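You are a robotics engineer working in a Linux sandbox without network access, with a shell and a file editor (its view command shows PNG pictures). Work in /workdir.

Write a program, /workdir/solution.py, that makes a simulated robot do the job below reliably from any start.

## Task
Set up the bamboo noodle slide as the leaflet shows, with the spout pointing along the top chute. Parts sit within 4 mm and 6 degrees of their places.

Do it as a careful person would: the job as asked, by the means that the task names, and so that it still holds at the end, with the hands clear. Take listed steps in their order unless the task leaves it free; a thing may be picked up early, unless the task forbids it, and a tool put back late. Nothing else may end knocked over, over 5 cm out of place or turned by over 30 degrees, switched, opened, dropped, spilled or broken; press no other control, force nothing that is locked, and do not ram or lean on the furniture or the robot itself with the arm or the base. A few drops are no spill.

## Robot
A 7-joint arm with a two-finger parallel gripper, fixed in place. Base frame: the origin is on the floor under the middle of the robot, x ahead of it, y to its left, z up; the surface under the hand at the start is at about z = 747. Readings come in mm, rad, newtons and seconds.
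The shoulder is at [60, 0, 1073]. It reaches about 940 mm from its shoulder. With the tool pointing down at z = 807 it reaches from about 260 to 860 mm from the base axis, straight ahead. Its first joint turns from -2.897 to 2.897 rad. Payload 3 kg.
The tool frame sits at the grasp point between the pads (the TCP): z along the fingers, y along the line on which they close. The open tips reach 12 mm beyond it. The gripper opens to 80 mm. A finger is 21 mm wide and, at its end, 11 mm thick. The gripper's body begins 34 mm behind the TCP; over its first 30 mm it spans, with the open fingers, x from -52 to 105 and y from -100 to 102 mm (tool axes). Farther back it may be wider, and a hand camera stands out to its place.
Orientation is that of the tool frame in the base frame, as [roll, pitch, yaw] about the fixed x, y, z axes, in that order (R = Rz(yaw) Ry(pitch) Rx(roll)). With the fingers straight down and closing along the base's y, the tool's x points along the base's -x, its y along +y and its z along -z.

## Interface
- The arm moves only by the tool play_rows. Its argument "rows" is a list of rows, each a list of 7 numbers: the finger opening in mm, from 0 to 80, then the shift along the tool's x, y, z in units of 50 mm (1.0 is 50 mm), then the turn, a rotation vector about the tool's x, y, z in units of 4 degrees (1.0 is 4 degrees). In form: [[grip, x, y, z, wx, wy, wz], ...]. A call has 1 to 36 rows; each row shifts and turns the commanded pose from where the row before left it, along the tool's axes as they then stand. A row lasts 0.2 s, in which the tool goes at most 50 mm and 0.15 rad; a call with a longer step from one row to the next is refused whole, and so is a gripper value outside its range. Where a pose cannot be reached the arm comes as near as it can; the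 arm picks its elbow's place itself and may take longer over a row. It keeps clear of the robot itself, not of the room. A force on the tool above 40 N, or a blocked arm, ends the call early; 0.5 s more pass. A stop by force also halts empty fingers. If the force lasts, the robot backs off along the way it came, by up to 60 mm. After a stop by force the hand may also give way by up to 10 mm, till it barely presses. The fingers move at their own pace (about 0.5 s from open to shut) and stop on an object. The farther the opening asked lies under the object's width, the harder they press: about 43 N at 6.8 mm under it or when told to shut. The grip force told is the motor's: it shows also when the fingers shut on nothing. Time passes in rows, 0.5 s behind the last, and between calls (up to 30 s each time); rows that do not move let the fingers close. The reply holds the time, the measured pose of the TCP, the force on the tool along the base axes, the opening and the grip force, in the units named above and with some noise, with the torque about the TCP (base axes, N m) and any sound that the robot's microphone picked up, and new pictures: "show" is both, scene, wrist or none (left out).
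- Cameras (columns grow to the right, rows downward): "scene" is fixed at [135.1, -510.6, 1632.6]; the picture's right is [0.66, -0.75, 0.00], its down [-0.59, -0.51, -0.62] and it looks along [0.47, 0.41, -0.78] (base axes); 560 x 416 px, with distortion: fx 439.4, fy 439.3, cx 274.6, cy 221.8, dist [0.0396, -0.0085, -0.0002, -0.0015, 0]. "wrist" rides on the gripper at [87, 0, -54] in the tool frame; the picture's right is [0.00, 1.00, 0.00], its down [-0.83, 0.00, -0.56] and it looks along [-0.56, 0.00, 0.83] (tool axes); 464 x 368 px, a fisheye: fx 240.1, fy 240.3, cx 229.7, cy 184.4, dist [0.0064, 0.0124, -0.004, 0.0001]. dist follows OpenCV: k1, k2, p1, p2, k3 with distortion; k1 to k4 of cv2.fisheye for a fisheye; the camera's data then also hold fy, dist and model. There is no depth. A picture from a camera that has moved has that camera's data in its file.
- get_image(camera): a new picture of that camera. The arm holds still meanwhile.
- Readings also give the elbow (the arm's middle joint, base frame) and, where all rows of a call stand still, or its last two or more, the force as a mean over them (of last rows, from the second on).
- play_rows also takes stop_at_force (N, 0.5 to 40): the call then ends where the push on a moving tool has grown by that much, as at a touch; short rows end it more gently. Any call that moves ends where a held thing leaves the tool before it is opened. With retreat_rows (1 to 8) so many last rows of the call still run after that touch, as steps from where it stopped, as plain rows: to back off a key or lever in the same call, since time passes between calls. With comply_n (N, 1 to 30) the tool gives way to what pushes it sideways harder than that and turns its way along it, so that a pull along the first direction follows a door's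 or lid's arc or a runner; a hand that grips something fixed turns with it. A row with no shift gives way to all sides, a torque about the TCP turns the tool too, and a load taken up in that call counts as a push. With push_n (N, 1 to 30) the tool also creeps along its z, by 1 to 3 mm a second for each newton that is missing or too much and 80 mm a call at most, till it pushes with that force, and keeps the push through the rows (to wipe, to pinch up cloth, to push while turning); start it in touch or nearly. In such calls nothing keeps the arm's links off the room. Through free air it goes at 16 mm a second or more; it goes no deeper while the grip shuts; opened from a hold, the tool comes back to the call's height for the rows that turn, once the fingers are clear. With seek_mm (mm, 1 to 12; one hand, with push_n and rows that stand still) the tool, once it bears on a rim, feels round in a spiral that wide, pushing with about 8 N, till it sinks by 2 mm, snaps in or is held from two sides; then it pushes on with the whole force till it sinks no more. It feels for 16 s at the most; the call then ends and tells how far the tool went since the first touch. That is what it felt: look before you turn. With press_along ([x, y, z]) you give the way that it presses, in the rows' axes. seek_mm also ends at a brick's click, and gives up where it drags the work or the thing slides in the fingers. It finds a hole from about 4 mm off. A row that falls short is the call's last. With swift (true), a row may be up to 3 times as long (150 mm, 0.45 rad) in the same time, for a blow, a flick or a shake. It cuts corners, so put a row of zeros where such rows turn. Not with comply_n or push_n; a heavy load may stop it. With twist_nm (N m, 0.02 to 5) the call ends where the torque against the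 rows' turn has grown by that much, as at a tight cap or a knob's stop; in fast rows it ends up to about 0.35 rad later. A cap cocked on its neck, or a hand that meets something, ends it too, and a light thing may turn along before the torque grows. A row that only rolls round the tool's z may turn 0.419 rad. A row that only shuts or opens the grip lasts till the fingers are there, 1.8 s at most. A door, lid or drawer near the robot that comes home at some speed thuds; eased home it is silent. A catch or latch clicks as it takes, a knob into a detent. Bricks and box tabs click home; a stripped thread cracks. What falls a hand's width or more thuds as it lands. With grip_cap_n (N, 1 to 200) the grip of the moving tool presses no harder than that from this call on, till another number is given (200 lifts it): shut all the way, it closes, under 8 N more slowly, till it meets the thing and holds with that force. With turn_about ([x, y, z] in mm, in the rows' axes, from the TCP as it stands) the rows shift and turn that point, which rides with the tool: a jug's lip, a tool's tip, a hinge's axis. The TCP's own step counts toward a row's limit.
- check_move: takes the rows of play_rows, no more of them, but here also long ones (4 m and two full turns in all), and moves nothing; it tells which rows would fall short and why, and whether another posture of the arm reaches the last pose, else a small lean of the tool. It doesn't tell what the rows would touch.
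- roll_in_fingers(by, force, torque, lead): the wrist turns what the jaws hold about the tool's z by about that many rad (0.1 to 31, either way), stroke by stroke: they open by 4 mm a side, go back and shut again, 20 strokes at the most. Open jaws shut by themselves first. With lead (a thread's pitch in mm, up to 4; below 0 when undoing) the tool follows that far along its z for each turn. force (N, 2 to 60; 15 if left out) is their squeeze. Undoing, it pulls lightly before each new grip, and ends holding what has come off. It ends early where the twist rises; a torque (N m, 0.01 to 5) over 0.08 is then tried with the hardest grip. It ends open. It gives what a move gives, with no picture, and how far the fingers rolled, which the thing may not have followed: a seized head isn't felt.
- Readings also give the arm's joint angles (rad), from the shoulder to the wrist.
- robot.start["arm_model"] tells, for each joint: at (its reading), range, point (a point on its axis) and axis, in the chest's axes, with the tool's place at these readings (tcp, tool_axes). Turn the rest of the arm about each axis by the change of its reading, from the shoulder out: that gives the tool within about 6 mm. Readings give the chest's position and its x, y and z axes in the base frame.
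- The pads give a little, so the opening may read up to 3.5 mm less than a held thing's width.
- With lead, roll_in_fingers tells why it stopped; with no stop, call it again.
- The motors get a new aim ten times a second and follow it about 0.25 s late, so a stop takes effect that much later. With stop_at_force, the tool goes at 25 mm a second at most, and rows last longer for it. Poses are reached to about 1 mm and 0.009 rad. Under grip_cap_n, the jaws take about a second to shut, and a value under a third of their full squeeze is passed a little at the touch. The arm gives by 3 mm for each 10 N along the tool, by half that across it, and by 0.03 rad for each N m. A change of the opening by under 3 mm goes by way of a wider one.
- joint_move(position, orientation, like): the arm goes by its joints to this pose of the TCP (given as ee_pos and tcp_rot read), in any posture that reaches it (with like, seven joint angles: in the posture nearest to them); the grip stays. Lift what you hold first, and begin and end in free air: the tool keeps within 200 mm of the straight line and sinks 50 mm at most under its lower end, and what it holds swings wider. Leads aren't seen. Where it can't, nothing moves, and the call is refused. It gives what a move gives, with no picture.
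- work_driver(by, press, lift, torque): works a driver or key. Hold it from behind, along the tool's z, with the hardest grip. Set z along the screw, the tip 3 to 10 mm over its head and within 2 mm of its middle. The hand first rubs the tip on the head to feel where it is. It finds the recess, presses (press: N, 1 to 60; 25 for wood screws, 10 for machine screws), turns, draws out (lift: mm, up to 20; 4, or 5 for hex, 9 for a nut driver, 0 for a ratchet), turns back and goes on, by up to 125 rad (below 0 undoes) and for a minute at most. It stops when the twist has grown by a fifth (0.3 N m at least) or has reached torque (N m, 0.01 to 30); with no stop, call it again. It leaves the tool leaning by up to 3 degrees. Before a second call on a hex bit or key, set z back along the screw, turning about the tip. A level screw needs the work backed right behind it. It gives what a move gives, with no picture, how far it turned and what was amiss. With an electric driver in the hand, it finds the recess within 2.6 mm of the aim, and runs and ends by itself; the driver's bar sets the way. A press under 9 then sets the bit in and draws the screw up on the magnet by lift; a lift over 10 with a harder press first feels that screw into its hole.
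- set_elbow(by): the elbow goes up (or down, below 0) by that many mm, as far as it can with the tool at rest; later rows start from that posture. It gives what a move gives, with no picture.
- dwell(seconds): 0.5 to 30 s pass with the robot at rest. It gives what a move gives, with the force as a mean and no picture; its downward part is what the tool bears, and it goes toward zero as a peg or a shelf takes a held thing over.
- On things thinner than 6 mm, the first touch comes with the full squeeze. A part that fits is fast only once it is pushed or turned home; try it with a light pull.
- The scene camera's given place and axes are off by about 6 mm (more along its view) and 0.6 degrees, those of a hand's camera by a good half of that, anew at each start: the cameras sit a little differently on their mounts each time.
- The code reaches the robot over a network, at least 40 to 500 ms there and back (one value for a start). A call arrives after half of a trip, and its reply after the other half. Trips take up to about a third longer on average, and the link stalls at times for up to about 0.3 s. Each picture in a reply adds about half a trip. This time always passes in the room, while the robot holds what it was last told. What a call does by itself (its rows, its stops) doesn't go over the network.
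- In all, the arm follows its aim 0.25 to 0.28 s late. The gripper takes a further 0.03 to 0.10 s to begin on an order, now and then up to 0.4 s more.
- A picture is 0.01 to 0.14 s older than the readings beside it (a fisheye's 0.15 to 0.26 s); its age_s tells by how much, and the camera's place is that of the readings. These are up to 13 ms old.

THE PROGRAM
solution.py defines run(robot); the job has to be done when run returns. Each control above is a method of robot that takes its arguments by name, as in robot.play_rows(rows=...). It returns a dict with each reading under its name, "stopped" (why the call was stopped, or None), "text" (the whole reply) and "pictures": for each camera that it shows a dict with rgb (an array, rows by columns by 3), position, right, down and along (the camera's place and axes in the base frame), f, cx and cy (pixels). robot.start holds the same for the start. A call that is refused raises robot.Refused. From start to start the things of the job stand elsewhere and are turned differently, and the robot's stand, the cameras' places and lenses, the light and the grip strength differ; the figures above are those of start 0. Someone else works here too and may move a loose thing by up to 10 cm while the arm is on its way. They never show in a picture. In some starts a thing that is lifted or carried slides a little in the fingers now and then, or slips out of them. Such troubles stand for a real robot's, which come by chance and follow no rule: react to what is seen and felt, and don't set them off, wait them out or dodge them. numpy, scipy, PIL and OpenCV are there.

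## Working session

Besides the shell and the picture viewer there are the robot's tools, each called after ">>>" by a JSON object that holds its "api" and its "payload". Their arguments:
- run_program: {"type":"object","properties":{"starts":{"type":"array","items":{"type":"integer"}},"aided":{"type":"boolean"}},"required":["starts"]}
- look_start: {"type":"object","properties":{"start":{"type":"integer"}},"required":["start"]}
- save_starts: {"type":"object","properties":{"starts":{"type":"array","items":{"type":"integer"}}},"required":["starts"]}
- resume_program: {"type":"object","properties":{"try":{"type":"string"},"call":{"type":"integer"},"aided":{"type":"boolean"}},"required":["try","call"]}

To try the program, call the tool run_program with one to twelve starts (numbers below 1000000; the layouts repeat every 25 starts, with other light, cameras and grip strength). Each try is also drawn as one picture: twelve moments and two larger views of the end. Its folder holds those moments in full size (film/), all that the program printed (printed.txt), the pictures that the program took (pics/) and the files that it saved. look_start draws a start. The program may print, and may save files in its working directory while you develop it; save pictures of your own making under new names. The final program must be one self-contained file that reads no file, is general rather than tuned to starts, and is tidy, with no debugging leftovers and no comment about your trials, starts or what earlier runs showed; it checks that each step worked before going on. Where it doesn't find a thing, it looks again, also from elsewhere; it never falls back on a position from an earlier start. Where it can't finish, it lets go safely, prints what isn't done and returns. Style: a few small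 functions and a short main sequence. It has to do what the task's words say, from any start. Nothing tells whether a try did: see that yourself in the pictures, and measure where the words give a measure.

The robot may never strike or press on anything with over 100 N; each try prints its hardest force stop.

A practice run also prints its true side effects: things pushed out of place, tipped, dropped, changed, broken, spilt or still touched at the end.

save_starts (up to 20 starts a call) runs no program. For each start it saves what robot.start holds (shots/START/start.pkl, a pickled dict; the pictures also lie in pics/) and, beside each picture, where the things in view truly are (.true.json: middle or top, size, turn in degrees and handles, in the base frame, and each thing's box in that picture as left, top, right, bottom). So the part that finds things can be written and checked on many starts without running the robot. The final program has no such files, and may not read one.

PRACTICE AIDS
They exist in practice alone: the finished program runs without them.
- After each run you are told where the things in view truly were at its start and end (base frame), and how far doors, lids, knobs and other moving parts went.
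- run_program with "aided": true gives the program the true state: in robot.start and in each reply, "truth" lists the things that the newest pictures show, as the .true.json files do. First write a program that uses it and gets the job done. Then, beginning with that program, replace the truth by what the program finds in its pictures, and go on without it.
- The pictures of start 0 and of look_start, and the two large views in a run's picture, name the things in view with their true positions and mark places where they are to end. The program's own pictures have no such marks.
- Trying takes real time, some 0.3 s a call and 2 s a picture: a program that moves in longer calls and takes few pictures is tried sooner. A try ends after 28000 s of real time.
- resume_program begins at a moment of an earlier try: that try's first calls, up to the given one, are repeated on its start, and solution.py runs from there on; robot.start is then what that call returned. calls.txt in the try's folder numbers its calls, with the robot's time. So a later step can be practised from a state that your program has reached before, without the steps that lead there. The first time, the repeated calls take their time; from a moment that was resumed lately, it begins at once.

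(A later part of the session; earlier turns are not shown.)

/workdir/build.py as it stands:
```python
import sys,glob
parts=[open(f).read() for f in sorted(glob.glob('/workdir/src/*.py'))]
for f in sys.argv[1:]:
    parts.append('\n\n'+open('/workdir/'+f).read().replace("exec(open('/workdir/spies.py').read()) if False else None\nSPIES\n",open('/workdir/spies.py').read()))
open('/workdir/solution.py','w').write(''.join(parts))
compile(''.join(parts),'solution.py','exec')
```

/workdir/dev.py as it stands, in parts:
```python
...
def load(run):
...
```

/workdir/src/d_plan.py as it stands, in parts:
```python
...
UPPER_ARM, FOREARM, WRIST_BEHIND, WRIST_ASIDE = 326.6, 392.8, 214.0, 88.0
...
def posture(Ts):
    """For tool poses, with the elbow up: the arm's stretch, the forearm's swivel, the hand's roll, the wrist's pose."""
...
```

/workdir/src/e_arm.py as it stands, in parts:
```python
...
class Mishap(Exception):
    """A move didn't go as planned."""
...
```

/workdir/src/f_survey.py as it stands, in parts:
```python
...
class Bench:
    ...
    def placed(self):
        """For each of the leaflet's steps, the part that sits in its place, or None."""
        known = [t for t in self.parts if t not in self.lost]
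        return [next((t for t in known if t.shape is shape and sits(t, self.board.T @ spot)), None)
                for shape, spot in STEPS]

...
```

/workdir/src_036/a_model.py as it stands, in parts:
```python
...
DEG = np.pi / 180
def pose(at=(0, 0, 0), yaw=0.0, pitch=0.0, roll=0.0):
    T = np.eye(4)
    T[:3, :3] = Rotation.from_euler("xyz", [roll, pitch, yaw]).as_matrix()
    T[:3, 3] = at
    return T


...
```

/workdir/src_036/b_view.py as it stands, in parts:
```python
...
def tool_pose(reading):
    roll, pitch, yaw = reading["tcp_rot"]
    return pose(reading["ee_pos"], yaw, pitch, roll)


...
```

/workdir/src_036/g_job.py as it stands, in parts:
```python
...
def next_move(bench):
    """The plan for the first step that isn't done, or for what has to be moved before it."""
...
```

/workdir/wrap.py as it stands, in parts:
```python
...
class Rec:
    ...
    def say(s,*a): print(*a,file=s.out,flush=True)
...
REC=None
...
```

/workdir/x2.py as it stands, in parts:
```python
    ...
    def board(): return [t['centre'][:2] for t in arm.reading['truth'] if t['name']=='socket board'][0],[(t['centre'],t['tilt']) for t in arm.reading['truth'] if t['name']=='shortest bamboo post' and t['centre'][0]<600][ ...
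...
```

```bash
cd /workdir; cut -c1-260 runs/039_start227/trace.txt; python - <<'EOF'
import pickle,numpy as np
L=pickle.load(open('/workdir/runs/039_start227/log.pkl','rb'))
for n,k,r in L:
    print([l for l in r['text'].split('\n') if l.startswith(('joint angles','tcp_rot','elbow'))])
EOF
```

```text
ease -57.25416222605193 None ['stopped', 'text', 't', 'ee_pos', 'tcp_rot', 'wrist_force', 'moment', 'gripper_width', 'finger_force', 'joint angles', 'elbow', "joints allow a turn about the tool's z of", 'chest position', 'chest axes', 'truth', 'pictures', 'arm
  #1 n25  [  76.6  628.8 1045.5] F [ 0.1 -0.4 -0.8] w 80.0   
  #2 n3  [  79.1  626.4 1046.4] F [-0.4 -0.5 -0.3] w 80.0 pic1  
  #3 n10  [ 248.9  715.1 1044.9] F [0.1 0.1 0.3] w 80.0   
  #4 n3  [ 251.6  717.1 1047.2] F [0.8 0.  0.9] w 80.0 pic2  
  #5 n17  [ 221.4  742.6 1046.4] F [-0.1  0.4  0.3] w 80.0   
  #6 n3  [ 221.2  743.3 1047.1] F [-0.3 -1.  -0.2] w 80.0 pic3  
start [500.2, 180.1, 892.0] None None
play_rows [76.6, 628.8, 1045.5] None None
play_rows [79.1, 626.4, 1046.4] None None
play_rows [248.9, 715.1, 1044.9] None None
play_rows [251.6, 717.1, 1047.2] None None
play_rows [221.4, 742.6, 1046.4] None None
play_rows [221.2, 743.3, 1047.1] None None
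['tcp_rot: [-3.138, 0.573, -2.923]', 'joint angles: [-1.215, 0.744, 1.442, 2.59, -1.958, 0.637, 1.559]', 'elbow: [215.6, -177.5, 1295.1]']
['tcp_rot: [-3.133, -0.001, -1.696]', 'joint angles: [0.463, 0.806, 1.414, 1.728, -0.824, 1.356, 0.595]', 'elbow: [235.6, 179.4, 1284.7]']
['tcp_rot: [-3.133, -0.001, -1.696]', 'joint angles: [0.449, 0.801, 1.421, 1.738, -0.822, 1.353, 0.592]', 'elbow: [238.0, 176.5, 1286.1]']
['tcp_rot: [-3.141, 0.269, -0.855]', 'joint angles: [0.436, 1.134, 1.438, 1.34, -0.976, 1.323, -0.562]', 'elbow: [290.5, 195.3, 1197.3]']
['tcp_rot: [-3.14, 0.267, -0.861]', 'joint angles: [0.445, 1.133, 1.435, 1.323, -0.972, 1.328, -0.565]', 'elbow: [288.7, 201.3, 1194.9]']
['tcp_rot: [3.14, 0.265, -2.904]', 'joint angles: [0.836, 0.899, 1.005, 1.154, -0.998, 1.421, 1.527]', 'elbow: [193.7, 248.9, 1235.3]']
['tcp_rot: [3.14, 0.265, -2.902]', 'joint angles: [0.84, 0.901, 1.004, 1.15, -0.997, 1.422, 1.527]', 'elbow: [191.8, 253.2, 1236.5]']
```

```bash
cd /workdir; cat > t79.py <<'EOF'
from dev import *
def drop(r):
    T=tool_pose(r);W=posture(T).wrist
    model=W[:3,3]-FOREARM*W[:3,0]
    return model[2]-r['elbow'][2],norm(model-np.array(r['elbow']))
for f in sorted(glob.glob('runs/03[0-8]*/log.pkl')):
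    L=[r for _,_,r in pickle.load(open(f,'rb')) if 'elbow' in r]
    if len(L)<20: continue
    q3=np.array([r['joint angles'][2] for r in L]);d=np.array([drop(r) for r in L])
    print(f[5:-8],len(L),'q3 max',abs(q3).max().round(2),'n>0.7',(abs(q3)>.7).sum(),'elbow drop max',d[:,0].max().round(),'n>40',(d[:,0]>40).sum(),'off max',d[:,1].max().round())
EOF
python t79.py
```

```text
030_start201 269 q3 max 0.59 n>0.7 0 elbow drop max 19.0 n>40 0 off max 61.0
030_start202 267 q3 max 0.47 n>0.7 0 elbow drop max 12.0 n>40 0 off max 55.0
030_start203 371 q3 max 2.46 n>0.7 102 elbow drop max 253.0 n>40 72 off max 386.0
030_start204 252 q3 max 1.35 n>0.7 50 elbow drop max 57.0 n>40 14 off max 187.0
030_start205 271 q3 max 1.11 n>0.7 51 elbow drop max 37.0 n>40 0 off max 112.0
030_start206 369 q3 max 1.32 n>0.7 51 elbow drop max 60.0 n>40 5 off max 208.0
030_start207 139 q3 max 0.63 n>0.7 0 elbow drop max 21.0 n>40 0 off max 66.0
030_start208 247 q3 max 0.72 n>0.7 2 elbow drop max 27.0 n>40 0 off max 95.0
030_start209 300 q3 max 0.72 n>0.7 2 elbow drop max 27.0 n>40 0 off max 74.0
031_start206 21 q3 max 0.74 n>0.7 4 elbow drop max 24.0 n>40 0 off max 109.0
032_start100 23 q3 max 0.51 n>0.7 0 elbow drop max 8.0 n>40 0 off max 49.0
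032_start103 23 q3 max 0.41 n>0.7 0 elbow drop max 4.0 n>40 0 off max 39.0
033_start215 485 q3 max 1.15 n>0.7 89 elbow drop max 57.0 n>40 17 off max 142.0
033_start216 34 q3 max 0.81 n>0.7 3 elbow drop max 15.0 n>40 0 off max 97.0
033_start217 276 q3 max 0.45 n>0.7 0 elbow drop max 36.0 n>40 0 off max 51.0
033_start221 299 q3 max 0.65 n>0.7 0 elbow drop max 16.0 n>40 0 off max 55.0
034_start100 382 q3 max 1.02 n>0.7 21 elbow drop max 51.0 n>40 12 off max 140.0
034_start101 386 q3 max 0.61 n>0.7 0 elbow drop max 20.0 n>40 0 off max 80.0
034_start102 360 q3 max 0.66 n>0.7 0 elbow drop max 19.0 n>40 0 off max 74.0
034_start103 321 q3 max 0.68 n>0.7 0 elbow drop max 23.0 n>40 0 off max 97.0
034_start104 369 q3 max 1.23 n>0.7 60 elbow drop max 46.0 n>40 8 off max 148.0
034_start105 415 q3 max 2.49 n>0.7 142 elbow drop max 162.0 n>40 26 off max 263.0
034_start106 168 q3 max 0.68 n>0.7 0 elbow drop max 30.0 n>40 0 off max 74.0
034_start107 434 q3 max 2.56 n>0.7 114 elbow drop max 77.0 n>40 70 off max 203.0
034_start108 378 q3 max 0.94 n>0.7 29 elbow drop max 52.0 n>40 11 off max 142.0
034_start109 351 q3 max 0.39 n>0.7 0 elbow drop max 21.0 n>40 0 off max 52.0
035_start110 425 q3 max 0.62 n>0.7 0 elbow drop max 25.0 n>40 0 off max 87.0
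035_start111 161 q3 max 1.21 n>0.7 10 elbow drop max 21.0 n>40 0 off max 94.0
035_start112 346 q3 max 0.59 n>0.7 0 elbow drop max 24.0 n>40 0 off max 77.0
035_start113 409 q3 max 0.94 n>0.7 13 elbow drop max 32.0 n>40 0 off max 147.0
035_start114 329 q3 max 0.69 n>0.7 0 elbow drop max 26.0 n>40 0 off max 101.0
035_start115 425 q3 max 1.1 n>0.7 31 elbow drop max 89.0 n>40 14 off max 160.0
035_start116 569 q3 max 1.6 n>0.7 66 elbow drop max 103.0 n>40 11 off max 255.0
035_start117 360 q3 max 0.72 n>0.7 1 elbow drop max 31.0 n>40 0 off max 108.0
035_start118 276 q3 max 0.6 n>0.7 0 elbow drop max 25.0 n>40 0 off max 73.0
035_start119 275 q3 max 0.66 n>0.7 0 elbow drop max 23.0 n>40 0 off max 90.0
037_start101 39 q3 max 0.34 n>0.7 0 elbow drop max 6.0 n>40 0 off max 31.0
037_start227 335 q3 max 0.8 n>0.7 4 elbow drop max 78.0 n>40 11 off max 175.0
038_start101 456 q3 max 0.6 n>0.7 0 elbow drop max 80.0 n>40 27 off max 176.0
038_start227 379 q3 max 1.45 n>0.7 39 elbow drop max 203.0 n>40 36 off max 364.0
```

```bash
cd /workdir; cat > x8.py <<'EOF'
# dev: fault injection
import random
RNG=random.Random(int(time.time()*1000));DONE=Counter();FAIL=[0]
_carry=carry;_insert=insert
def carry(arm,bench,move):
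    kind=move.part.shape.name.split()[-1];FAIL[0]=0
    u=RNG.random()
    if sum(DONE.values())<6 and DONE[kind]<1+(kind=='post'):
        if u<.22: FAIL[0]=1;DONE[kind]+=1;REC.say('INJECT one failed insert')
        elif u<.44: FAIL[0]=2;DONE[kind]+=1;REC.say('INJECT two failed inserts')
        elif u<.56 and DONE['board']<2:
            DONE['board']+=1;a=RNG.uniform(0,6.3);d=RNG.uniform(20,95);t=RNG.uniform(-10,10)
            change=bench.board.T@pose((d*np.cos(a),d*np.sin(a),0),t*DEG)@inv(bench.board.T)
            REC.say('INJECT board belief',round(d),round(a,1),round(t))
            for th in [bench.board,*filter(None,bench.placed())]: th.T=change@th.T
            move=next_move(bench)
    return _carry(arm,bench,move)
def insert(arm,seated,slack):
    if FAIL[0]:
        FAIL[0]-=1;raise Mishap('injected')
    return _insert(arm,seated,slack)
EOF
python build.py wrap.py x8.py
```

```text
(no output)
```

>>> {"api": "run_program", "payload": {"starts": [120,121,122,123,124,125,126,127], "aided": true}}

```text
start 120: the program ran to its end; ended at 1011 s after 397 calls; force stops 0; side effects: none; picture: runs/040_start120/film.png
truly, at the start (base frame, mm): socket board middle [336.0, 461.0, 760.0], turned -49.0 degrees; shortest bamboo post middle [446.0, 727.0, 782.0], turned 53.0 degrees; shortest bamboo post middle [648.0, 475.0, 782.0], turned -123.0 degrees; short bamboo post middle [461.0, 602.0, 809.0], turned -45.0 degrees; short bamboo post middle [580.0, 484.0, 809.0], turned -45.0 degrees; tall bamboo post middle [342.0, 721.0, 832.0], turned -45.0 degrees; tall bamboo post middle [501.0, 563.0, 832.0], turned -45.0 degrees; tallest bamboo post middle [421.0, 642.0, 857.0], turned -45.0 degrees; long bamboo chute middle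 [178.0, 685.0, 777.0], turned 43.0 degrees; short bamboo chute middle [112.0, 728.0, 776.0], turned -135.0 degrees; long bamboo chute middle [-47.0, 817.0, 777.0], turned 176.0 degrees; bamboo dipping cup middle [737.0, 168.0, 774.0], turned 11.0 degrees; bamboo dipping cup middle [492.0, 181.0, 774.0], turned 40.0 degrees; bamboo spout cup middle [709.0, 294.0, 786.0], turned 38.0 degrees; small cedar tub middle [614.0, 137.0, 772.0], turned 38.0 degrees; woven noodle sieve middle [605.0, 336.0, 768.0], turned -45.0 degrees
truly, at the end (base frame, mm): socket board middle [336.0, 461.0, 760.0], turned -49.0 degrees; shortest bamboo post middle [349.0, 339.0, 790.0], turned 83.0 degrees; shortest bamboo post middle [270.0, 429.0, 790.0], turned -54.0 degrees; short bamboo post middle [480.0, 395.0, 813.0], turned 176.0 degrees; short bamboo post middle [420.0, 342.0, 813.0], turned -14.0 degrees; tall bamboo post middle [432.0, 465.0, 836.0], turned -63.0 degrees; tall bamboo post middle [352.0, 555.0, 836.0], turned -44.0 degrees; tallest bamboo post middle [279.0, 638.0, 861.0], turned -35.0 degrees; long bamboo chute middle [309.0, 385.0, 843.0], turned 131.0 degrees; short bamboo chute middle [450.0, 367.0, 888.0], turned -138.0 degrees; long bamboo chute middle [391.0, 510.0, 935.0], turned -49.0 degrees; bamboo dipping cup middle [377.0, 417.0, 782.0], turned 102.0 degrees; bamboo dipping cup middle [324.0, 477.0, 782.0], turned 40.0 degrees; bamboo spout cup middle [291.0, 623.0, 994.0], turned -49.0 degrees; small cedar tub middle [212.0, 518.0, 780.0], turned 93.0 degrees; woven noodle sieve middle [213.0, 517.0, 798.0], turned 29.0 degrees
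Trying again: injected
Trying again: the board has moved
Trying again: injected
Trying again: the long chute isn't where it was
Trying again: injected
The slide is set up.
cpu 126

start 121: the program ran to its end; ended at 980 s after 376 calls; force stops 0; side effects: none; picture: runs/040_start121/film.png
truly, at the start (base frame, mm): socket board middle [444.0, 354.0, 760.0], turned -48.0 degrees; shortest bamboo post middle [513.0, 656.0, 782.0], turned -15.0 degrees; shortest bamboo post middle [659.0, 529.0, 782.0], turned 138.0 degrees; short bamboo post middle [552.0, 499.0, 809.0], turned -42.0 degrees; short bamboo post middle [676.0, 385.0, 809.0], turned -42.0 degrees; tall bamboo post middle [428.0, 612.0, 832.0], turned -42.0 degrees; tall bamboo post middle [594.0, 461.0, 832.0], turned -42.0 degrees; tallest bamboo post middle [511.0, 536.0, 857.0], turned -42.0 degrees; long bamboo chute middle [261.0, 561.0, 777.0], turned 49.0 degrees; short bamboo chute middle [205.0, 627.0, 776.0], turned -130.0 degrees; long bamboo chute middle [150.0, 754.0, 777.0], turned 31.0 degrees; bamboo dipping cup middle [836.0, 144.0, 774.0], turned 115.0 degrees; bamboo dipping cup middle [725.0, -48.0, 774.0], turned -36.0 degrees; bamboo spout cup middle [766.0, 31.0, 786.0], turned 163.0 degrees; small cedar tub middle [626.0, 114.0, 772.0], turned -70.0 degrees; woven noodle sieve middle [736.0, 213.0, 768.0], turned -49.0 degrees
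truly, at the end (base frame, mm): socket board middle [444.0, 354.0, 760.0], turned -48.0 degrees; short bamboo post middle [589.0, 290.0, 813.0], turned 166.0 degrees; short bamboo post middle [530.0, 237.0, 813.0], turned -33.0 degrees; tall bamboo post middle [459.0, 450.0, 836.0], turned -43.0 degrees; tall bamboo post middle [539.0, 360.0, 836.0], turned -53.0 degrees; tallest bamboo post middle [385.0, 531.0, 861.0], turned -32.0 degrees; long bamboo chute middle [500.0, 405.0, 935.0], turned -48.0 degrees; short bamboo chute middle [560.0, 263.0, 888.0], turned -138.0 degrees; long bamboo chute middle [419.0, 278.0, 843.0], turned 132.0 degrees; bamboo dipping cup middle [433.0, 370.0, 782.0], turned 118.0 degrees; bamboo dipping cup middle [486.0, 311.0, 782.0], turned -36.0 degrees; bamboo spout cup middle [398.0, 517.0, 994.0], turned -48.0 degrees; small cedar tub middle [319.0, 409.0, 780.0], turned -18.0 degrees; woven noodle sieve middle [319.0, 409.0, 798.0], turned -29.0 degrees; post holder middle [552.0, 499.0, 757.0], turned -42.0 degrees
Trying again: injected
Trying again: the dipping cup isn't where it was
Trying again: injected
Trying again: injected
Trying again: injected
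The slide is set up.
cpu 158

start 122: the program ran to its end; ended at 2195 s after 676 calls; force stops 0; side effects: none; picture: runs/040_start122/film.png
truly, at the start (base frame, mm): socket board middle [392.0, 404.0, 760.0], turned -42.0 degrees; shortest bamboo post middle [350.0, 759.0, 782.0], turned -148.0 degrees; shortest bamboo post middle [543.0, 647.0, 782.0], turned -163.0 degrees; short bamboo post middle [522.0, 531.0, 809.0], turned -48.0 degrees; short bamboo post middle [635.0, 407.0, 809.0], turned -48.0 degrees; tall bamboo post middle [408.0, 655.0, 832.0], turned -48.0 degrees; tall bamboo post middle [559.0, 489.0, 832.0], turned -48.0 degrees; tallest bamboo post middle [484.0, 572.0, 857.0], turned -48.0 degrees; long bamboo chute middle [224.0, 602.0, 777.0], turned 43.0 degrees; short bamboo chute middle [75.0, 803.0, 776.0], turned -128.0 degrees; long bamboo chute middle [133.0, 686.0, 777.0], turned -142.0 degrees; bamboo dipping cup middle [888.0, 123.0, 774.0], turned -70.0 degrees; bamboo dipping cup middle [706.0, -46.0, 774.0], turned 88.0 degrees; bamboo spout cup middle [797.0, 82.0, 786.0], turned 152.0 degrees; small cedar tub middle [604.0, 211.0, 772.0], turned -147.0 degrees; woven noodle sieve middle [749.0, 302.0, 768.0], turned 171.0 degrees
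truly, at the end (base frame, mm): socket board middle [392.0, 404.0, 760.0], turned -42.0 degrees; shortest bamboo post middle [419.0, 285.0, 790.0], turned 28.0 degrees; short bamboo post middle [543.0, 354.0, 813.0], turned -178.0 degrees; short bamboo post middle [489.0, 295.0, 813.0], turned -17.0 degrees; tall bamboo post middle [487.0, 419.0, 836.0], turned -53.0 degrees; tall bamboo post middle [399.0, 500.0, 836.0], turned -43.0 degrees; tallest bamboo post middle [317.0, 573.0, 861.0], turned -32.0 degrees; long bamboo chute middle [444.0, 459.0, 935.0], turned -42.0 degrees; short bamboo chute middle [517.0, 324.0, 888.0], turned -132.0 degrees; long bamboo chute middle [374.0, 326.0, 843.0], turned 138.0 degrees; bamboo dipping cup middle [439.0, 365.0, 782.0], turned 148.0 degrees; bamboo dipping cup middle [379.0, 418.0, 782.0], turned 135.0 degrees; bamboo spout cup middle [331.0, 561.0, 994.0], turned -42.0 degrees; small cedar tub middle [264.0, 447.0, 780.0], turned -108.0 degrees; woven noodle sieve middle [263.0, 446.0, 798.0], turned -153.0 degrees; post holder middle [522.0, 531.0, 757.0], turned -48.0 degrees
Trying again: injected
Trying again: injected
Trying again: injected
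Trying again: injected
Trying again: the long chute isn't where it was
Trying again: the short chute isn't where it was
The slide is set up.
cpu 1053

start 123: the program ran to its end; ended at 1310 s after 430 calls; force stops 0; side effects: none; picture: runs/040_start123/film.png
truly, at the start (base frame, mm): socket board middle [556.0, 78.0, 760.0], turned -89.0 degrees; shortest bamboo post middle [857.0, 213.0, 782.0], turned 25.0 degrees; shortest bamboo post middle [752.0, -132.0, 782.0], turned 79.0 degrees; short bamboo post middle [752.0, 104.0, 809.0], turned -91.0 degrees; short bamboo post middle [748.0, -64.0, 809.0], turned -91.0 degrees; tall bamboo post middle [756.0, 272.0, 832.0], turned -91.0 degrees; tall bamboo post middle [751.0, 48.0, 832.0], turned -91.0 degrees; tallest bamboo post middle [753.0, 160.0, 857.0], turned -91.0 degrees; long bamboo chute middle [709.0, 363.0, 777.0], turned 7.0 degrees; short bamboo chute middle [653.0, 623.0, 776.0], turned -170.0 degrees; long bamboo chute middle [647.0, 473.0, 777.0], turned 5.0 degrees; bamboo dipping cup middle [478.0, -312.0, 774.0], turned -85.0 degrees; bamboo dipping cup middle [669.0, -356.0, 774.0], turned -91.0 degrees; bamboo spout cup middle [531.0, -394.0, 786.0], turned -174.0 degrees; small cedar tub middle [494.0, -206.0, 772.0], turned 78.0 degrees; woven noodle sieve middle [688.0, -237.0, 768.0], turned -74.0 degrees
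truly, at the end (base frame, mm): socket board middle [556.0, 78.0, 760.0], turned -89.0 degrees; shortest bamboo post middle [488.0, -23.0, 790.0], turned 153.0 degrees; shortest bamboo post middle [486.0, 97.0, 790.0], turned 99.0 degrees; short bamboo post middle [623.0, -65.0, 813.0], turned 117.0 degrees; short bamboo post middle [543.0, -67.0, 813.0], turned -62.0 degrees; tall bamboo post middle [632.0, 20.0, 836.0], turned -111.0 degrees; tall bamboo post middle [630.0, 140.0, 836.0], turned -90.0 degrees; tallest bamboo post middle [628.0, 250.0, 861.0], turned -80.0 degrees; long bamboo chute middle [632.0, 80.0, 935.0], turned -89.0 degrees; short bamboo chute middle [583.0, -66.0, 888.0], turned -179.0 degrees; long bamboo chute middle [487.0, 38.0, 843.0], turned 91.0 degrees; bamboo dipping cup middle [558.0, 97.0, 782.0], turned -64.0 degrees; bamboo dipping cup middle [560.0, 18.0, 782.0], turned -25.0 degrees; bamboo spout cup middle [516.0, -463.0, 765.0], turned 167.0 degrees; small cedar tub middle [499.0, 201.0, 780.0], turned 130.0 degrees; woven noodle sieve middle [499.0, 202.0, 798.0], turned -69.0 degrees
Trying again: injected
Trying again: stopped in row 1: the held thing left the tool; the commanded pose is now the measured one
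Trying again: injected
Trying again: injected
Trying again: injected
Trying again: stopped in row 7: the held thing left the tool; the commanded pose is now the measured one
Stopped: the spout cup wasn't found. Not set up: spout cup.
cpu 362

start 124: the program ran to its end; ended at 924 s after 330 calls; force stops 0; side effects: none; picture: runs/040_start124/film.png
truly, at the start (base frame, mm): socket board middle [639.0, 8.0, 760.0], turned -90.0 degrees; shortest bamboo post middle [907.0, -44.0, 782.0], turned -94.0 degrees; shortest bamboo post middle [875.0, 16.0, 782.0], turned -154.0 degrees; short bamboo post middle [801.0, -15.0, 809.0], turned -90.0 degrees; short bamboo post middle [800.0, -183.0, 809.0], turned -90.0 degrees; tall bamboo post middle [802.0, 153.0, 832.0], turned -90.0 degrees; tall bamboo post middle [801.0, -71.0, 832.0], turned -90.0 degrees; tallest bamboo post middle [801.0, 41.0, 857.0], turned -90.0 degrees; long bamboo chute middle [715.0, 275.0, 777.0], turned 0.0 degrees; short bamboo chute middle [626.0, 347.0, 776.0], turned 177.0 degrees; long bamboo chute middle [633.0, 488.0, 777.0], turned 148.0 degrees; bamboo dipping cup middle [503.0, -487.0, 774.0], turned -84.0 degrees; bamboo dipping cup middle [719.0, -498.0, 774.0], turned 132.0 degrees; bamboo spout cup middle [606.0, -534.0, 786.0], turned -24.0 degrees; small cedar tub middle [556.0, -312.0, 772.0], turned -47.0 degrees; woven noodle sieve middle [718.0, -298.0, 768.0], turned 101.0 degrees
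truly, at the end (base frame, mm): socket board middle [639.0, 8.0, 760.0], turned -90.0 degrees; shortest bamboo post middle [907.0, -44.0, 782.0], turned -94.0 degrees; shortest bamboo post middle [875.0, 16.0, 782.0], turned -154.0 degrees; short bamboo post middle [801.0, -15.0, 809.0], turned -90.0 degrees; short bamboo post middle [800.0, -183.0, 809.0], turned -90.0 degrees; tall bamboo post middle [802.0, 153.0, 832.0], turned -90.0 degrees; tall bamboo post middle [801.0, -71.0, 832.0], turned -90.0 degrees; tallest bamboo post middle [801.0, 41.0, 857.0], turned -90.0 degrees; long bamboo chute middle [715.0, 275.0, 777.0], turned 0.0 degrees; short bamboo chute middle [626.0, 347.0, 776.0], turned 177.0 degrees; long bamboo chute middle [633.0, 488.0, 777.0], turned 148.0 degrees; bamboo dipping cup middle [559.0, -313.0, 771.0], turned 151.0 degrees; bamboo spout cup middle [606.0, -534.0, 786.0], turned -24.0 degrees; woven noodle sieve middle [586.0, 134.0, 798.0], turned 118.0 degrees; post holder middle [801.0, -15.0, 757.0], turned -90.0 degrees; leaflet middle [997.0, -325.0, 880.0], turned -89.0 degrees
 is now the measured one
Trying again: stopped in row 8: the force on the tool changed by as much as was asked; the commanded pose now lies on the row's line, as far along as the tool got
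Trying again: stopped in row 9: the force on the tool changed by as much as was asked; the commanded pose now lies on the row's line, as far along as the tool got
Trying again: stopped in row 9: the force on the tool changed by as much as was asked; the commanded pose now lies on the row's line, as far along as the tool got
Trying again: stopped in row 8: the force on the tool changed by as much as was asked; the commanded pose now lies on the row's line, as far along as the tool got
Trying again: stopped in row 9: the force on the tool changed by as much as was asked; the commanded pose now lies on the row's line, as far along as the tool got
Trying again: stopped in row 8: the force on the tool changed by as much as was asked; the commanded pose now lies on the row's line, as far along as the tool got
Trying again: stopped in row 8: the force on the tool changed by as much as was asked; the commanded pose now lies on the row's line, as far along as the tool got
Trying again: stopped in row 10: the force on the tool changed by as much as was asked; the commanded pose now lies on the row's line, as far along as the tool got
Trying again: stopped in row 8: the force on the tool changed by as much as was asked; the commanded pose now lies on the row's line, as far along as the tool got
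Trying again: stopped in row 9: the force on the tool changed by as much as was asked; the commanded pose now lies on the row's line, as far along as the tool got
Trying again: stopped in row 9: the force on the tool changed by as much as was asked; the commanded pose now lies on the row's line, as far along as the tool got
Trying again: stopped in row 8: the force on the tool changed by as much as was asked; the commanded pose now lies on the row's line, as far along as the tool got
Trying again: stopped in row 7: the force on the tool changed by as much as was asked; the commanded pose now lies on the row's line, as far along as the tool got
Trying again: stopped in row 8: the force on the tool changed by as much as was asked; the commanded pose now lies on the row's line, as far along as the tool got
Stopped: no headway. Not set up: dipping cup, shortest post, shortest post, short post, short post, tall post, tall post, tallest post, long chute, short chute, long chute, spout cup.
cpu 120

start 125: the program ran to its end; ended at 1237 s after 394 calls; force stops 0; side effects: none; picture: runs/040_start125/film.png
truly, at the start (base frame, mm): socket board middle [591.0, 0.0, 760.0], turned -90.0 degrees; shortest bamboo post middle [861.0, 4.0, 782.0], turned -39.0 degrees; shortest bamboo post middle [776.0, -233.0, 782.0], turned -169.0 degrees; short bamboo post middle [759.0, 0.0, 809.0], turned -90.0 degrees; short bamboo post middle [760.0, -168.0, 809.0], turned -90.0 degrees; tall bamboo post middle [758.0, 168.0, 832.0], turned -90.0 degrees; tall bamboo post middle [759.0, -56.0, 832.0], turned -90.0 degrees; tallest bamboo post middle [759.0, 56.0, 857.0], turned -90.0 degrees; long bamboo chute middle [581.0, 264.0, 777.0], turned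 2.0 degrees; short bamboo chute middle [608.0, 343.0, 776.0], turned -180.0 degrees; long bamboo chute middle [660.0, 414.0, 777.0], turned 179.0 degrees; bamboo dipping cup middle [768.0, -383.0, 774.0], turned -85.0 degrees; bamboo dipping cup middle [620.0, -421.0, 774.0], turned 9.0 degrees; bamboo spout cup middle [498.0, -430.0, 786.0], turned -83.0 degrees; small cedar tub middle [521.0, -293.0, 772.0], turned -114.0 degrees; woven noodle sieve middle [678.0, -278.0, 768.0], turned -93.0 degrees
truly, at the end (base frame, mm): socket board middle [591.0, 0.0, 760.0], turned -90.0 degrees; short bamboo post middle [656.0, -145.0, 813.0], turned 131.0 degrees; short bamboo post middle [576.0, -145.0, 813.0], turned -69.0 degrees; tall bamboo post middle [666.0, 60.0, 836.0], turned -79.0 degrees; tall bamboo post middle [667.0, -60.0, 836.0], turned -99.0 degrees; tallest bamboo post middle [667.0, 171.0, 861.0], turned -78.0 degrees; long bamboo chute middle [666.0, -1.0, 935.0], turned -90.0 degrees; short bamboo chute middle [616.0, -146.0, 888.0], turned -180.0 degrees; long bamboo chute middle [522.0, -39.0, 843.0], turned 90.0 degrees; bamboo dipping cup middle [593.0, 20.0, 782.0], turned -86.0 degrees; bamboo dipping cup middle [593.0, -61.0, 782.0], turned 20.0 degrees; bamboo spout cup middle [666.0, 151.0, 994.0], turned -90.0 degrees; small cedar tub middle [537.0, 124.0, 780.0], turned -65.0 degrees; woven noodle sieve middle [536.0, 125.0, 798.0], turned -70.0 degrees; post holder middle [759.0, 0.0, 757.0], turned -90.0 degrees
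Trying again: injected
Trying again: injected
Trying again: the dipping cup isn't where it was
Trying again: injected
Trying again: injected
Trying again: injected
The slide is set up.
cpu 202

start 126: the program ran to its end; ended at 1280 s after 478 calls; force stops 0; side effects: none; picture: runs/040_start126/film.png
truly, at the start (base frame, mm): socket board middle [384.0, 407.0, 760.0], turned -47.0 degrees; shortest bamboo post middle [547.0, 712.0, 782.0], turned 79.0 degrees; shortest bamboo post middle [536.0, 616.0, 782.0], turned -128.0 degrees; short bamboo post middle [516.0, 535.0, 809.0], turned -42.0 degrees; short bamboo post middle [640.0, 421.0, 809.0], turned -42.0 degrees; tall bamboo post middle [392.0, 648.0, 832.0], turned -42.0 degrees; tall bamboo post middle [557.0, 497.0, 832.0], turned -42.0 degrees; tallest bamboo post middle [475.0, 572.0, 857.0], turned -42.0 degrees; long bamboo chute middle [239.0, 623.0, 777.0], turned 43.0 degrees; short bamboo chute middle [182.0, 668.0, 776.0], turned -136.0 degrees; long bamboo chute middle [143.0, 734.0, 777.0], turned 43.0 degrees; bamboo dipping cup middle [629.0, 16.0, 774.0], turned -43.0 degrees; bamboo dipping cup middle [823.0, 149.0, 774.0], turned 23.0 degrees; bamboo spout cup middle [716.0, 64.0, 786.0], turned -12.0 degrees; small cedar tub middle [593.0, 199.0, 772.0], turned -40.0 degrees; woven noodle sieve middle [710.0, 297.0, 768.0], turned -117.0 degrees
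truly, at the end (base frame, mm): socket board middle [384.0, 407.0, 760.0], turned -47.0 degrees; shortest bamboo post middle [400.0, 286.0, 790.0], turned -160.0 degrees; short bamboo post middle [530.0, 345.0, 813.0], turned 168.0 degrees; short bamboo post middle [471.0, 291.0, 813.0], turned -22.0 degrees; tall bamboo post middle [397.0, 502.0, 836.0], turned -42.0 degrees; tall bamboo post middle [479.0, 414.0, 836.0], turned -41.0 degrees; tallest bamboo post middle [322.0, 583.0, 861.0], turned -30.0 degrees; long bamboo chute middle [439.0, 458.0, 935.0], turned -47.0 degrees; short bamboo chute middle [501.0, 318.0, 888.0], turned -137.0 degrees; long bamboo chute middle [359.0, 331.0, 843.0], turned 133.0 degrees; bamboo dipping cup middle [427.0, 364.0, 782.0], turned 27.0 degrees; bamboo dipping cup middle [373.0, 423.0, 782.0], turned 116.0 degrees; bamboo spout cup middle [335.0, 568.0, 994.0], turned -47.0 degrees; small cedar tub middle [257.0, 461.0, 780.0], turned 11.0 degrees; woven noodle sieve middle [256.0, 461.0, 798.0], turned -73.0 degrees; post holder middle [516.0, 535.0, 757.0], turned -43.0 degrees
Trying again: injected
Trying again: the sieve isn't where it was
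Trying again: injected
Trying again: injected
Trying again: the board has moved
Trying again: the board has moved
Trying again: injected
The slide is set up.
cpu 154

start 127: the program ran to its end; ended at 1042 s after 410 calls; force stops 2, the hardest at 42 N; side effects: none; picture: runs/040_start127/film.png
truly, at the start (base frame, mm): socket board middle [371.0, 442.0, 760.0], turned -45.0 degrees; shortest bamboo post middle [581.0, 569.0, 782.0], turned 149.0 degrees; shortest bamboo post middle [526.0, 687.0, 782.0], turned -28.0 degrees; short bamboo post middle [496.0, 567.0, 809.0], turned -45.0 degrees; short bamboo post middle [615.0, 448.0, 809.0], turned -45.0 degrees; tall bamboo post middle [378.0, 686.0, 832.0], turned -45.0 degrees; tall bamboo post middle [536.0, 527.0, 832.0], turned -45.0 degrees; tallest bamboo post middle [457.0, 607.0, 857.0], turned -45.0 degrees; long bamboo chute middle [261.0, 706.0, 777.0], turned -134.0 degrees; short bamboo chute middle [66.0, 682.0, 776.0], turned 39.0 degrees; long bamboo chute middle [28.0, 799.0, 777.0], turned 51.0 degrees; bamboo dipping cup middle [823.0, 265.0, 774.0], turned 2.0 degrees; bamboo dipping cup middle [769.0, 138.0, 774.0], turned -169.0 degrees; bamboo spout cup middle [726.0, 372.0, 786.0], turned -49.0 degrees; small cedar tub middle [552.0, 178.0, 772.0], turned 159.0 degrees; woven noodle sieve middle [638.0, 304.0, 768.0], turned -35.0 degrees
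truly, at the end (base frame, mm): socket board middle [371.0, 442.0, 760.0], turned -45.0 degrees; shortest bamboo post middle [308.0, 406.0, 790.0], turned 155.0 degrees; shortest bamboo post middle [392.0, 322.0, 790.0], turned 83.0 degrees; short bamboo post middle [519.0, 386.0, 813.0], turned -84.0 degrees; short bamboo post middle [464.0, 329.0, 813.0], turned 6.0 degrees; tall bamboo post middle [467.0, 452.0, 836.0], turned -65.0 degrees; tall bamboo post middle [382.0, 537.0, 836.0], turned -43.0 degrees; tallest bamboo post middle [303.0, 616.0, 861.0], turned -33.0 degrees; long bamboo chute middle [425.0, 495.0, 935.0], turned -45.0 degrees; short bamboo chute middle [491.0, 357.0, 888.0], turned -135.0 degrees; long bamboo chute middle [350.0, 364.0, 843.0], turned 135.0 degrees; bamboo dipping cup middle [360.0, 458.0, 782.0], turned 103.0 degrees; bamboo dipping cup middle [416.0, 401.0, 782.0], turned -108.0 degrees; bamboo spout cup middle [317.0, 602.0, 994.0], turned -45.0 degrees; small cedar tub middle [244.0, 492.0, 780.0], turned -152.0 degrees; woven noodle sieve middle [245.0, 491.0, 798.0], turned 5.0 degrees
Trying again: stopped in row 6: the force on the tool passed its limit at 42 N (the readings are from after the stop); the commanded pose is now the measured one
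Trying again: stopped in row 6: the force on the tool passed its limit at 40 N (the readings are from after the stop); the commanded pose is now the measured one
Trying again: injected
Trying again: injected
Trying again: injected
The slide is set up.
cpu 146
```

```bash
cd /workdir; cat tr.py; python tr.py 040_start124 | cut -c1-220 | head -50
```

```text
import sys,glob,re
for d in sorted(glob.glob(f'/workdir/runs/{sys.argv[1]}'+('' if 'start' in sys.argv[1] else '*'))):
    print('==',d)
    for l in open(d+'/trace.txt'):
        l=l.rstrip()
        if l.startswith('  #'):
            if ('stopped' in l and 'as much as was asked' not in l) or ("['" in l and 'heard' in l): print(re.sub(r'; the commanded pose[^\[]*','',l)[:230])
        elif re.match(r'    (sight|measure|board \d)',l):
            if len(sys.argv)>2: print(l[:170])
        elif not re.match(r'    (board|leaflet|holder|\w+ post|tub|sieve|\w+ cup|\w+ chute) \[|\s+(File|~|\^)',l): print(l[:170])
== /workdir/runs/040_start124
SURVEY mount [ 1.4  1.8  7.   0.3  0.2 -0.1] [-0.1 -0.3] est-true [ 1.2  0.3 -0.7] tilt 0.0/0 yaw -0.4
CARRY #22 tub [320 -80   0] to [-125  -55    8] gap 30 pick [-5. -0.] place [ 2. -0.] cost 0.0
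  #29 n16  [ 616.3 -124.3  885.8] F [2.3 4.7 0. ] w 0.2  stopped in row 8: the held thing left the tool
MISHAP stopped in row 8: the held thing left the tool; the commanded pose is now the measured one (last fit 1.01/151)
FIND #36 tub found [241 -41  14] est-true [ 1.2  0.2 -0.1] tilt 16.0/16
CARRY #36 tub [241 -41  14] to [-125  -55    8] gap 30 pick [-12. -10.] place [ 1. -0.] cost 0.0
    insert True [ 0.6 -0.3  0.6]
INJECT one failed insert
CARRY #49 sieve [306  81   0] to [-125  -55   30] gap 24 pick [-5. -0.] place [ 2. -0.] cost 0.0
  #56 n18  [ 671.9 -244.6  883.9] F [ 0.5  0.5 -0.2] w 0.0  stopped in row 7: the held thing left the tool
MISHAP stopped in row 7: the held thing left the tool; the commanded pose is now the measured one (last fit 0.87/265)
FIND #63 sieve found [304  83   0] est-true [ 1.3 -0.   0.1] tilt 0.0/0
CARRY #63 sieve [304  83   0] to [-125  -55   30] gap 24 pick [18. -0.] place [ 2. -0.] cost 0.0
    insert True [1.  0.1 0.8]
INJECT two failed inserts
CARRY #76 dipping cup [505  84   0] to [-20   3   8] gap 20 pick [-6. 12.] place [67. 12.] cost 0.6
MISHAP injected (last fit 0.96/143)
MISHAP injected (last fit 0.00/0)
FIND #101 dipping cup found [506  85   0] est-true [ 2.1 -0.  -0.1] tilt 0.0/0
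CARRY #101 dipping cup [506  85   0] to [-20   3   8] gap 21 pick [ 4. 24.] place [127.  24.] cost 2.5
    insert True [ 0.  -0.3  0.4]
CARRY #114 dipping cup [ 496 -133    0] to [60  3  8] gap 19 pick [-6. -0.] place [-26.  -0.] cost 0.0
  #121 n16  [ 642.3 -119.9  882.8] F [ 1.3  3.7 -0.4] w 0.1  stopped in row 16: the held thing left the tool['heard: thud']
MISHAP stopped in row 16: the held thing left the tool; the commanded pose is now the measured one (last fit 0.83/164)
FIND #128 dipping cup found [276  -2  24] est-true [0.8 1.3 0.1] tilt 89.3/90
CARRY #128 dipping cup [276  -2  24] lying to [384 -13  24] gap 30 pick [-10.   1.] place [89. -0.] cost 4.8
    insert True [-0.4  1.  -2.4]
FIND #147 dipping cup found [380 -24  23] est-true [ 0.8  0.6 -0.8] tilt 90.7/90
CARRY #147 dipping cup [380 -24  23] lying to [360   0   0] gap 8 pick [ 88. -55.] place [120.  36.] cost 5.5
  #154 n20  [ 635.8 -338.9  885.9] F [ 0.  -2.5  1.2] w 0.3  stopped in row 9: the held thing left the tool['heard: thud']
MISHAP stopped in row 9: the held thing left the tool; the commanded pose is now the measured one (last fit 0.94/76)
FIND #161 dipping cup found [280  35  54] est-true [ 0.7  0.4 -0.6] tilt 178.3/180
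CARRY #161 dipping cup [280  35  54] lying to [344 -93  24] gap 9 pick [71. 35.] place [-90. -54.] cost 5.5
    insert True [ 0.6 -0.9 -0.5]
FIND #181 dipping cup found [346 -91  24] est-true [ 1.2  0.2 -0.1] tilt 90.1/90
CARRY #181 dipping cup [346 -91  24] lying to [60  3  8] gap 1 pick [ 89. -54.] place [184.  36.] cost 9.5
MISHAP stopped in row 8: the force on the tool changed by as much as was asked; the commanded pose now lies on the row's line, as far along as the tool got (last fit 0.92
FIND #192 dipping cup found [346 -91  24] est-true [ 1.2 -0.   0. ] tilt 90.1/90
CARRY #192 dipping cup [346 -91  24] lying to [60  3  8] gap 1 pick [ 89. -54.] place [184.  36.] cost 13.5
MISHAP stopped in row 9: the force on the tool changed by as much as was asked; the commanded pose now lies on the row's line, as far along as the tool got (last fit 0.96
FIND #203 dipping cup found [346 -91  23] est-true [ 1.2 -0.  -0.7] tilt 90.1/90
CARRY #203 dipping cup [346 -91  23] lying to [60  3  8] gap 1 pick [ 89. -54.] place [184.  36.] cost 17.5
MISHAP stopped in row 9: the force on the tool changed by as much as was asked; the commanded pose now lies on the row's line, as far along as the tool got (last fit 0.93
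FIND #214 dipping cup found [346 -91  24] est-true [ 1.3  0.  -0.4] tilt 90.3/90
CARRY #214 dipping cup [346 -91  24] lying to [60  3  8] gap 1 pick [ 89. -54.] place [184.  36.] cost 21.5
MISHAP stopped in row 8: the force on the tool changed by as much as was asked; the commanded pose now lies on the row's line, as far along as the tool got (last fit 0.94
FIND #225 dipping cup found [346 -91  24] est-true [ 1.1  0.1 -0.4] tilt 89.9/90
CARRY #225 dipping cup [346 -91  24] lying to [60  3  8] gap 1 pick [ 89. -54.] place [184.  36.] cost 25.5
MISHAP stopped in row 9: the force on the tool changed by as much as was asked; the commanded pose now lies on the row's line, as far along as the tool got (last fit 0.93
```

```bash
cd /workdir; python tr.py 040_start127 | cut -c1-220 | head -24; echo ....; python tr.py 040_start123 | cut -c1-220 | tail -22; echo ....; python tr.py 040_start122 | cut -c1-200 | tail -32
```

```text
== /workdir/runs/040_start127
SURVEY mount [ 2.3 -1.5 -2.1 -0.1  0.1  0.1] [-0.1 -0.3] est-true [ 0.8 -1.4 -0.7] tilt 0.0/0 yaw -0.0
CARRY #22 tub [315 -59   0] to [-125  -55    8] gap 30 pick [ 2. -0.] place [6. 0.] cost 0.0
    insert True [ 0.5 -0.3  0.3]
CARRY #35 sieve [286  91   0] to [-125  -55   30] gap 24 pick [ 3. -0.] place [ 7. -0.] cost 0.0
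    insert True [ 0.1 -0.3  0. ]
CARRY #48 dipping cup [445 193   0] to [-20   3   8] gap 20 pick [-3. 12.] place [63. 12.] cost 0.6
    insert True [ 0.7  1.1 -0.2]
CARRY #63 dipping cup [496  66   0] to [60  3  8] gap 24 pick [ 5. -0.] place [31. -0.] cost 0.0
    insert True [ 0.2  0.4 -0.1]
CARRY #78 tall post [ 56 177   4] to [360   0   0] gap 25 pick [39.  0.] place [ 0. -0.] cost 0.0
    insert True [ 0.2  0.8 -1.1]
INJECT board belief 52 1.7 7
CARRY #91 shortest post [ 89 176   0] to [-20 -70   8] gap 14 pick [-89. -24.] place [-100.  -24.] cost 2.5
  #100 n6  [345.5 440.5 851.3] F [-0.5 -0.3 -1.2] w 24.6 pic53 stopped in row 6: the force on the tool passed its limit at 42 N (the readings are from after the stop)['stops so far: 1, the hardest at 42 N']
MISHAP stopped in row 6: the force on the tool passed its limit at 42 N (the readings are from after the stop); the commanded pose is now the measured one (last fit 0.63/
    insert True [ 0.2  0.2 -0. ]
INJECT board belief 58 3.6 0
CARRY #124 shortest post [111 264  -1] to [-20 -70   8] gap 17 pick [-89. -24.] place [-44. -24.] cost 5.5
  #134 n6  [258.1 422.3 859.8] F [-0.9  0.5 -0.9] w 24.9 pic70 stopped in row 6: the force on the tool passed its limit at 40 N (the readings are from after the stop)['stops so far: 2, the hardest at 42 N']
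MISHAP stopped in row 6: the force on the tool passed its limit at 40 N (the readings are from after the stop); the commanded pose is now the measured one (last fit 0.67/
MISHAP no room to set the shortest post down (last fit 0.74/129)
FIND #146 shortest post found [ 45 237  -1] est-true [ 0.6 -1.5 -0.5] tilt 0.0/0
CARRY #146 shortest post [ 45 237  -1] to [-20 -70   8] gap 14 pick [85. 24.] place [72. 24.] cost 2.5
....
CARRY #270 tallest post [321   0   0] to [-170   75    8] gap 30 pick [-0. -0.] place [-1. -0.] cost 0.0
    insert True [0.5 0.6 0. ]
INJECT two failed inserts
CARRY #285 long chute [-392   96    0] to [ 40 -70  66] gap 21 pick [-33.   0.] place [93. -0.] cost 5.4
MISHAP injected (last fit 0.95/68)
MISHAP injected (last fit 0.00/0)
FIND #314 long chute found [-393   97   -1] est-true [ 1.3  0.1 -0.7] tilt 0.0/0 yaw 0.2
CARRY #314 long chute [-393   97   -1] to [ 40 -70  66] gap 18 pick [-33. -12.] place [ 93. -12.] cost 6.0
    insert True [-1.2 -0.5 -0.9]
CARRY #329 short chute [-542  105    0] to [145  25 112] gap 30 pick [-35.  12.] place [ 8. 12.] cost 5.2
    insert True [-0.1 -0.  -1. ]
CARRY #343 long chute [-282  156    0] to [-400   80    0] gap 18 pick [160.  -0.] place [-0. -0.] cost 6.1
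    insert True [ 0.2 -0.2 -0.4]
CARRY #359 long chute [-400   80    0] to [  0  75 158] gap 30 pick [ 0. -0.] place [89. -0.] cost 5.4
    insert True [ 0.4  0.5 -1. ]
INJECT two failed inserts
CARRY #373 spout cup [469 -12   0] to [-170   75  208] gap 30 pick [-17.  -0.] place [ 9. -0.] cost 0.0
  #380 n26  [ 551.2 -395.4 1013. ] F [ 0.1 -0.8  1.5] w 0.2  stopped in row 7: the held thing left the tool
MISHAP stopped in row 7: the held thing left the tool; the commanded pose is now the measured one (last fit 0.70/215)
FIND #387 spout cup lost [([539, -49, 18], 90)] [472 -12 198] est-true [ 16.3  65.8 218.6] tilt 0.3/90 yaw 18.8
FIND #409 spout cup lost [([541, -47, 18], 90)] [473 -11 198] est-true [ 16.3  65.8 218.6] tilt 0.3/90 yaw 18.8
FIND #429 spout cup lost [([540, -49, 18], 90)] [473 -13 198] est-true [ 16.3  65.8 218.6] tilt 0.3/90 yaw 18.8
....
    insert True [ 0.9  0.3 -1.5]
MISHAP the long chute isn't where it was (last fit 0.20/247)
FIND #435 long chute lost [([-4, 68, 65], 30), ([88, -41, 96], 0)] [  0  75 158] est-true [  8.6   0.1 123.3] tilt 0.0/30 yaw -9.3
FIND #461 long chute lost [([-4, 68, 65], 30), ([88, -41, 96], 0)] [  0  75 158] est-true [  8.6   0.1 123.3] tilt 0.0/30 yaw -9.3
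FIND #481 long chute found [ 40 -70  66] est-true [-0.3  0.  -0. ] tilt 0.0/0 yaw -0.2
FIND #487 long chute found [-32  68  37] est-true [ 1.3 -1.9 -1.1] tilt 29.2/30 yaw -0.4
FIND #493 short chute found [144  24 111] est-true [-0.4 -2.5 -1.2] tilt 0.0/0 yaw -0.3
FIND #499 sieve found [-124  -55   30] est-true [ 0.4 -1.8 -0. ] tilt 0.0/0
INJECT board belief 58 6.1 2
CARRY #499 short chute [144  24 111] to [-480   80    0] gap 30 pick [23. -0.] place [ 0. -0.] cost 0.0
MISHAP the short chute isn't where it was (last fit 0.12/212)
FIND #512 short chute lost [([88, 31, 141], 0)] [144  24 111] est-true [ 38.3 -42.6  -1.2] tilt 0.0/0 yaw 1.9
FIND #534 short chute found [143  24 111] est-true [-1.3 -0.8 -0.7] tilt 0.0/0 yaw -0.7
FIND #540 long chute found [ 41 -70  65] est-true [ 0.8 -0.8 -0.8] tilt 0.0/0 yaw -0.2
CARRY #540 short chute [143  24 111] to [-320    0    0] gap 25 pick [ 15. -12.] place [-45. -12.] cost 0.6
    insert True [ 0.9 -0.1 -1.6]
CARRY #553 long chute [ 41 -70  65] to [ 400 -120    0] gap 20 pick [100.  -0.] place [137.  -0.] cost 2.5
    insert True [ 0.1  0.3 -0.9]
CARRY #568 tallest post [-170   75    8] to [320 160   0] gap 30 pick [ 7. -0.] place [ 0. -0.] cost 0.0
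    insert True [ 0.2 -0.7 -0.5]
CARRY #582 long chute [-32  67  37] to [-440   80    0] gap 5 pick [79. -0.] place [-41.  -0.] cost 22.9
    insert True [-1.  -1.2 -0.8]
CARRY #599 tallest post [320 160   0] to [-170   75    8] gap 30 pick [ 0. -0.] place [ 7. -0.] cost 0.0
    insert True [ 0.5 -0.5  0.2]
CARRY #613 long chute [ 400 -121    0] to [ 40 -70  66] gap 30 pick [138.  -0.] place [103.  -0.] cost 5.4
    insert True [ 0.5 -0.3 -0.4]
CARRY #628 short chute [-319   -1    0] to [145  25 112] gap 26 pick [-45. -12.] place [ 16. -12.] cost 0.6
    insert True [ 0.4 -0.5 -0.5]
CARRY #642 long chute [-436   69   -2] to [  0  75 158] gap 30 pick [-48.  -0.] place [97. -0.] cost 5.4
    insert True [-0.1  0.2 -1.1]
CARRY #656 spout cup [360   0   0] to [-170   75  208] gap 30 pick [100.  -0.] place [-3. -0.] cost 0.0
    insert True [-0.5  0.7  0.3]
```

```bash
cd /workdir; grep -n "CARRY\|INJECT\|MISHAP" runs/040_start122/trace.txt | cut -c1-160 | sed -n 20,45p; awk '/CARRY #4[01][0-9] long/{p=1} p{print; n++} n>60{exit}' runs/040_start122/trace.txt | cut -c1-200
```

```text
403:MISHAP injected (last fit 0.95/128)
416:MISHAP injected (last fit 1.02/19)
429:CARRY #239 shortest post [-51 282  -1] to [100 -70   8] gap 20 pick [160. -12.] place [  4. -12.] cost 3.6
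459:CARRY #255 short post [178 165   4] to [145 -15   8] gap 19 pick [-25.   0.] place [ 7. -0.] cost 0.0
487:CARRY #269 short post [ 10 180   4] to [145  65   8] gap 16 pick [132. -24.] place [ 15. -24.] cost 2.5
512:CARRY #282 tall post [-157  196    4] to [60 75  8] gap 30 pick [-1.  0.] place [ 7. -0.] cost 0.0
540:CARRY #296 tall post [ 66 175   4] to [-60  75   8] gap 19 pick [26.  0.] place [17. -0.] cost 0.0
566:CARRY #310 tallest post [481 -82   0] to [-170   75    8] gap 30 pick [-0. -0.] place [ 7. -0.] cost 0.0
592:CARRY #324 long chute [-381   35    0] to [ 40 -70  66] gap 29 pick [142.  -0.] place [103.  -0.] cost 5.4
620:CARRY #338 short chute [-503   81    0] to [145  25 112] gap 30 pick [-33.  12.] place [16. 12.] cost 0.6
651:INJECT board belief 44 3.5 -10
652:CARRY #353 long chute [-222    9    0] to [-360   40    0] gap 17 pick [157. -12.] place [-42. -12.] cost 6.7
683:CARRY #368 long chute [-360   40    0] to [  0  75 158] gap 30 pick [-48.  -0.] place [84. -0.] cost 5.4
812:MISHAP the long chute isn't where it was (last fit 0.20/247)
902:INJECT board belief 58 6.1 2
903:CARRY #499 short chute [144  24 111] to [-480   80    0] gap 30 pick [23. -0.] place [ 0. -0.] cost 0.0
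906:MISHAP the short chute isn't where it was (last fit 0.12/212)
953:CARRY #540 short chute [143  24 111] to [-320    0    0] gap 25 pick [ 15. -12.] place [-45. -12.] cost 0.6
978:CARRY #553 long chute [ 41 -70  65] to [ 400 -120    0] gap 20 pick [100.  -0.] place [137.  -0.] cost 2.5
1009:CARRY #568 tallest post [-170   75    8] to [320 160   0] gap 30 pick [ 7. -0.] place [ 0. -0.] cost 0.0
1035:CARRY #582 long chute [-32  67  37] to [-440   80    0] gap 5 pick [79. -0.] place [-41.  -0.] cost 22.9
1070:CARRY #599 tallest post [320 160   0] to [-170   75    8] gap 30 pick [ 0. -0.] place [ 7. -0.] cost 0.0
1098:CARRY #613 long chute [ 400 -121    0] to [ 40 -70  66] gap 30 pick [138.  -0.] place [103.  -0.] cost 5.4
1127:CARRY #628 short chute [-319   -1    0] to [145  25 112] gap 26 pick [-45. -12.] place [ 16. -12.] cost 0.6
1155:CARRY #642 long chute [-436   69   -2] to [  0  75 158] gap 30 pick [-48.  -0.] place [97. -0.] cost 5.4
1183:CARRY #656 spout cup [360   0   0] to [-170   75  208] gap 30 pick [100.  -0.] place [-3. -0.] cost 0.0
```

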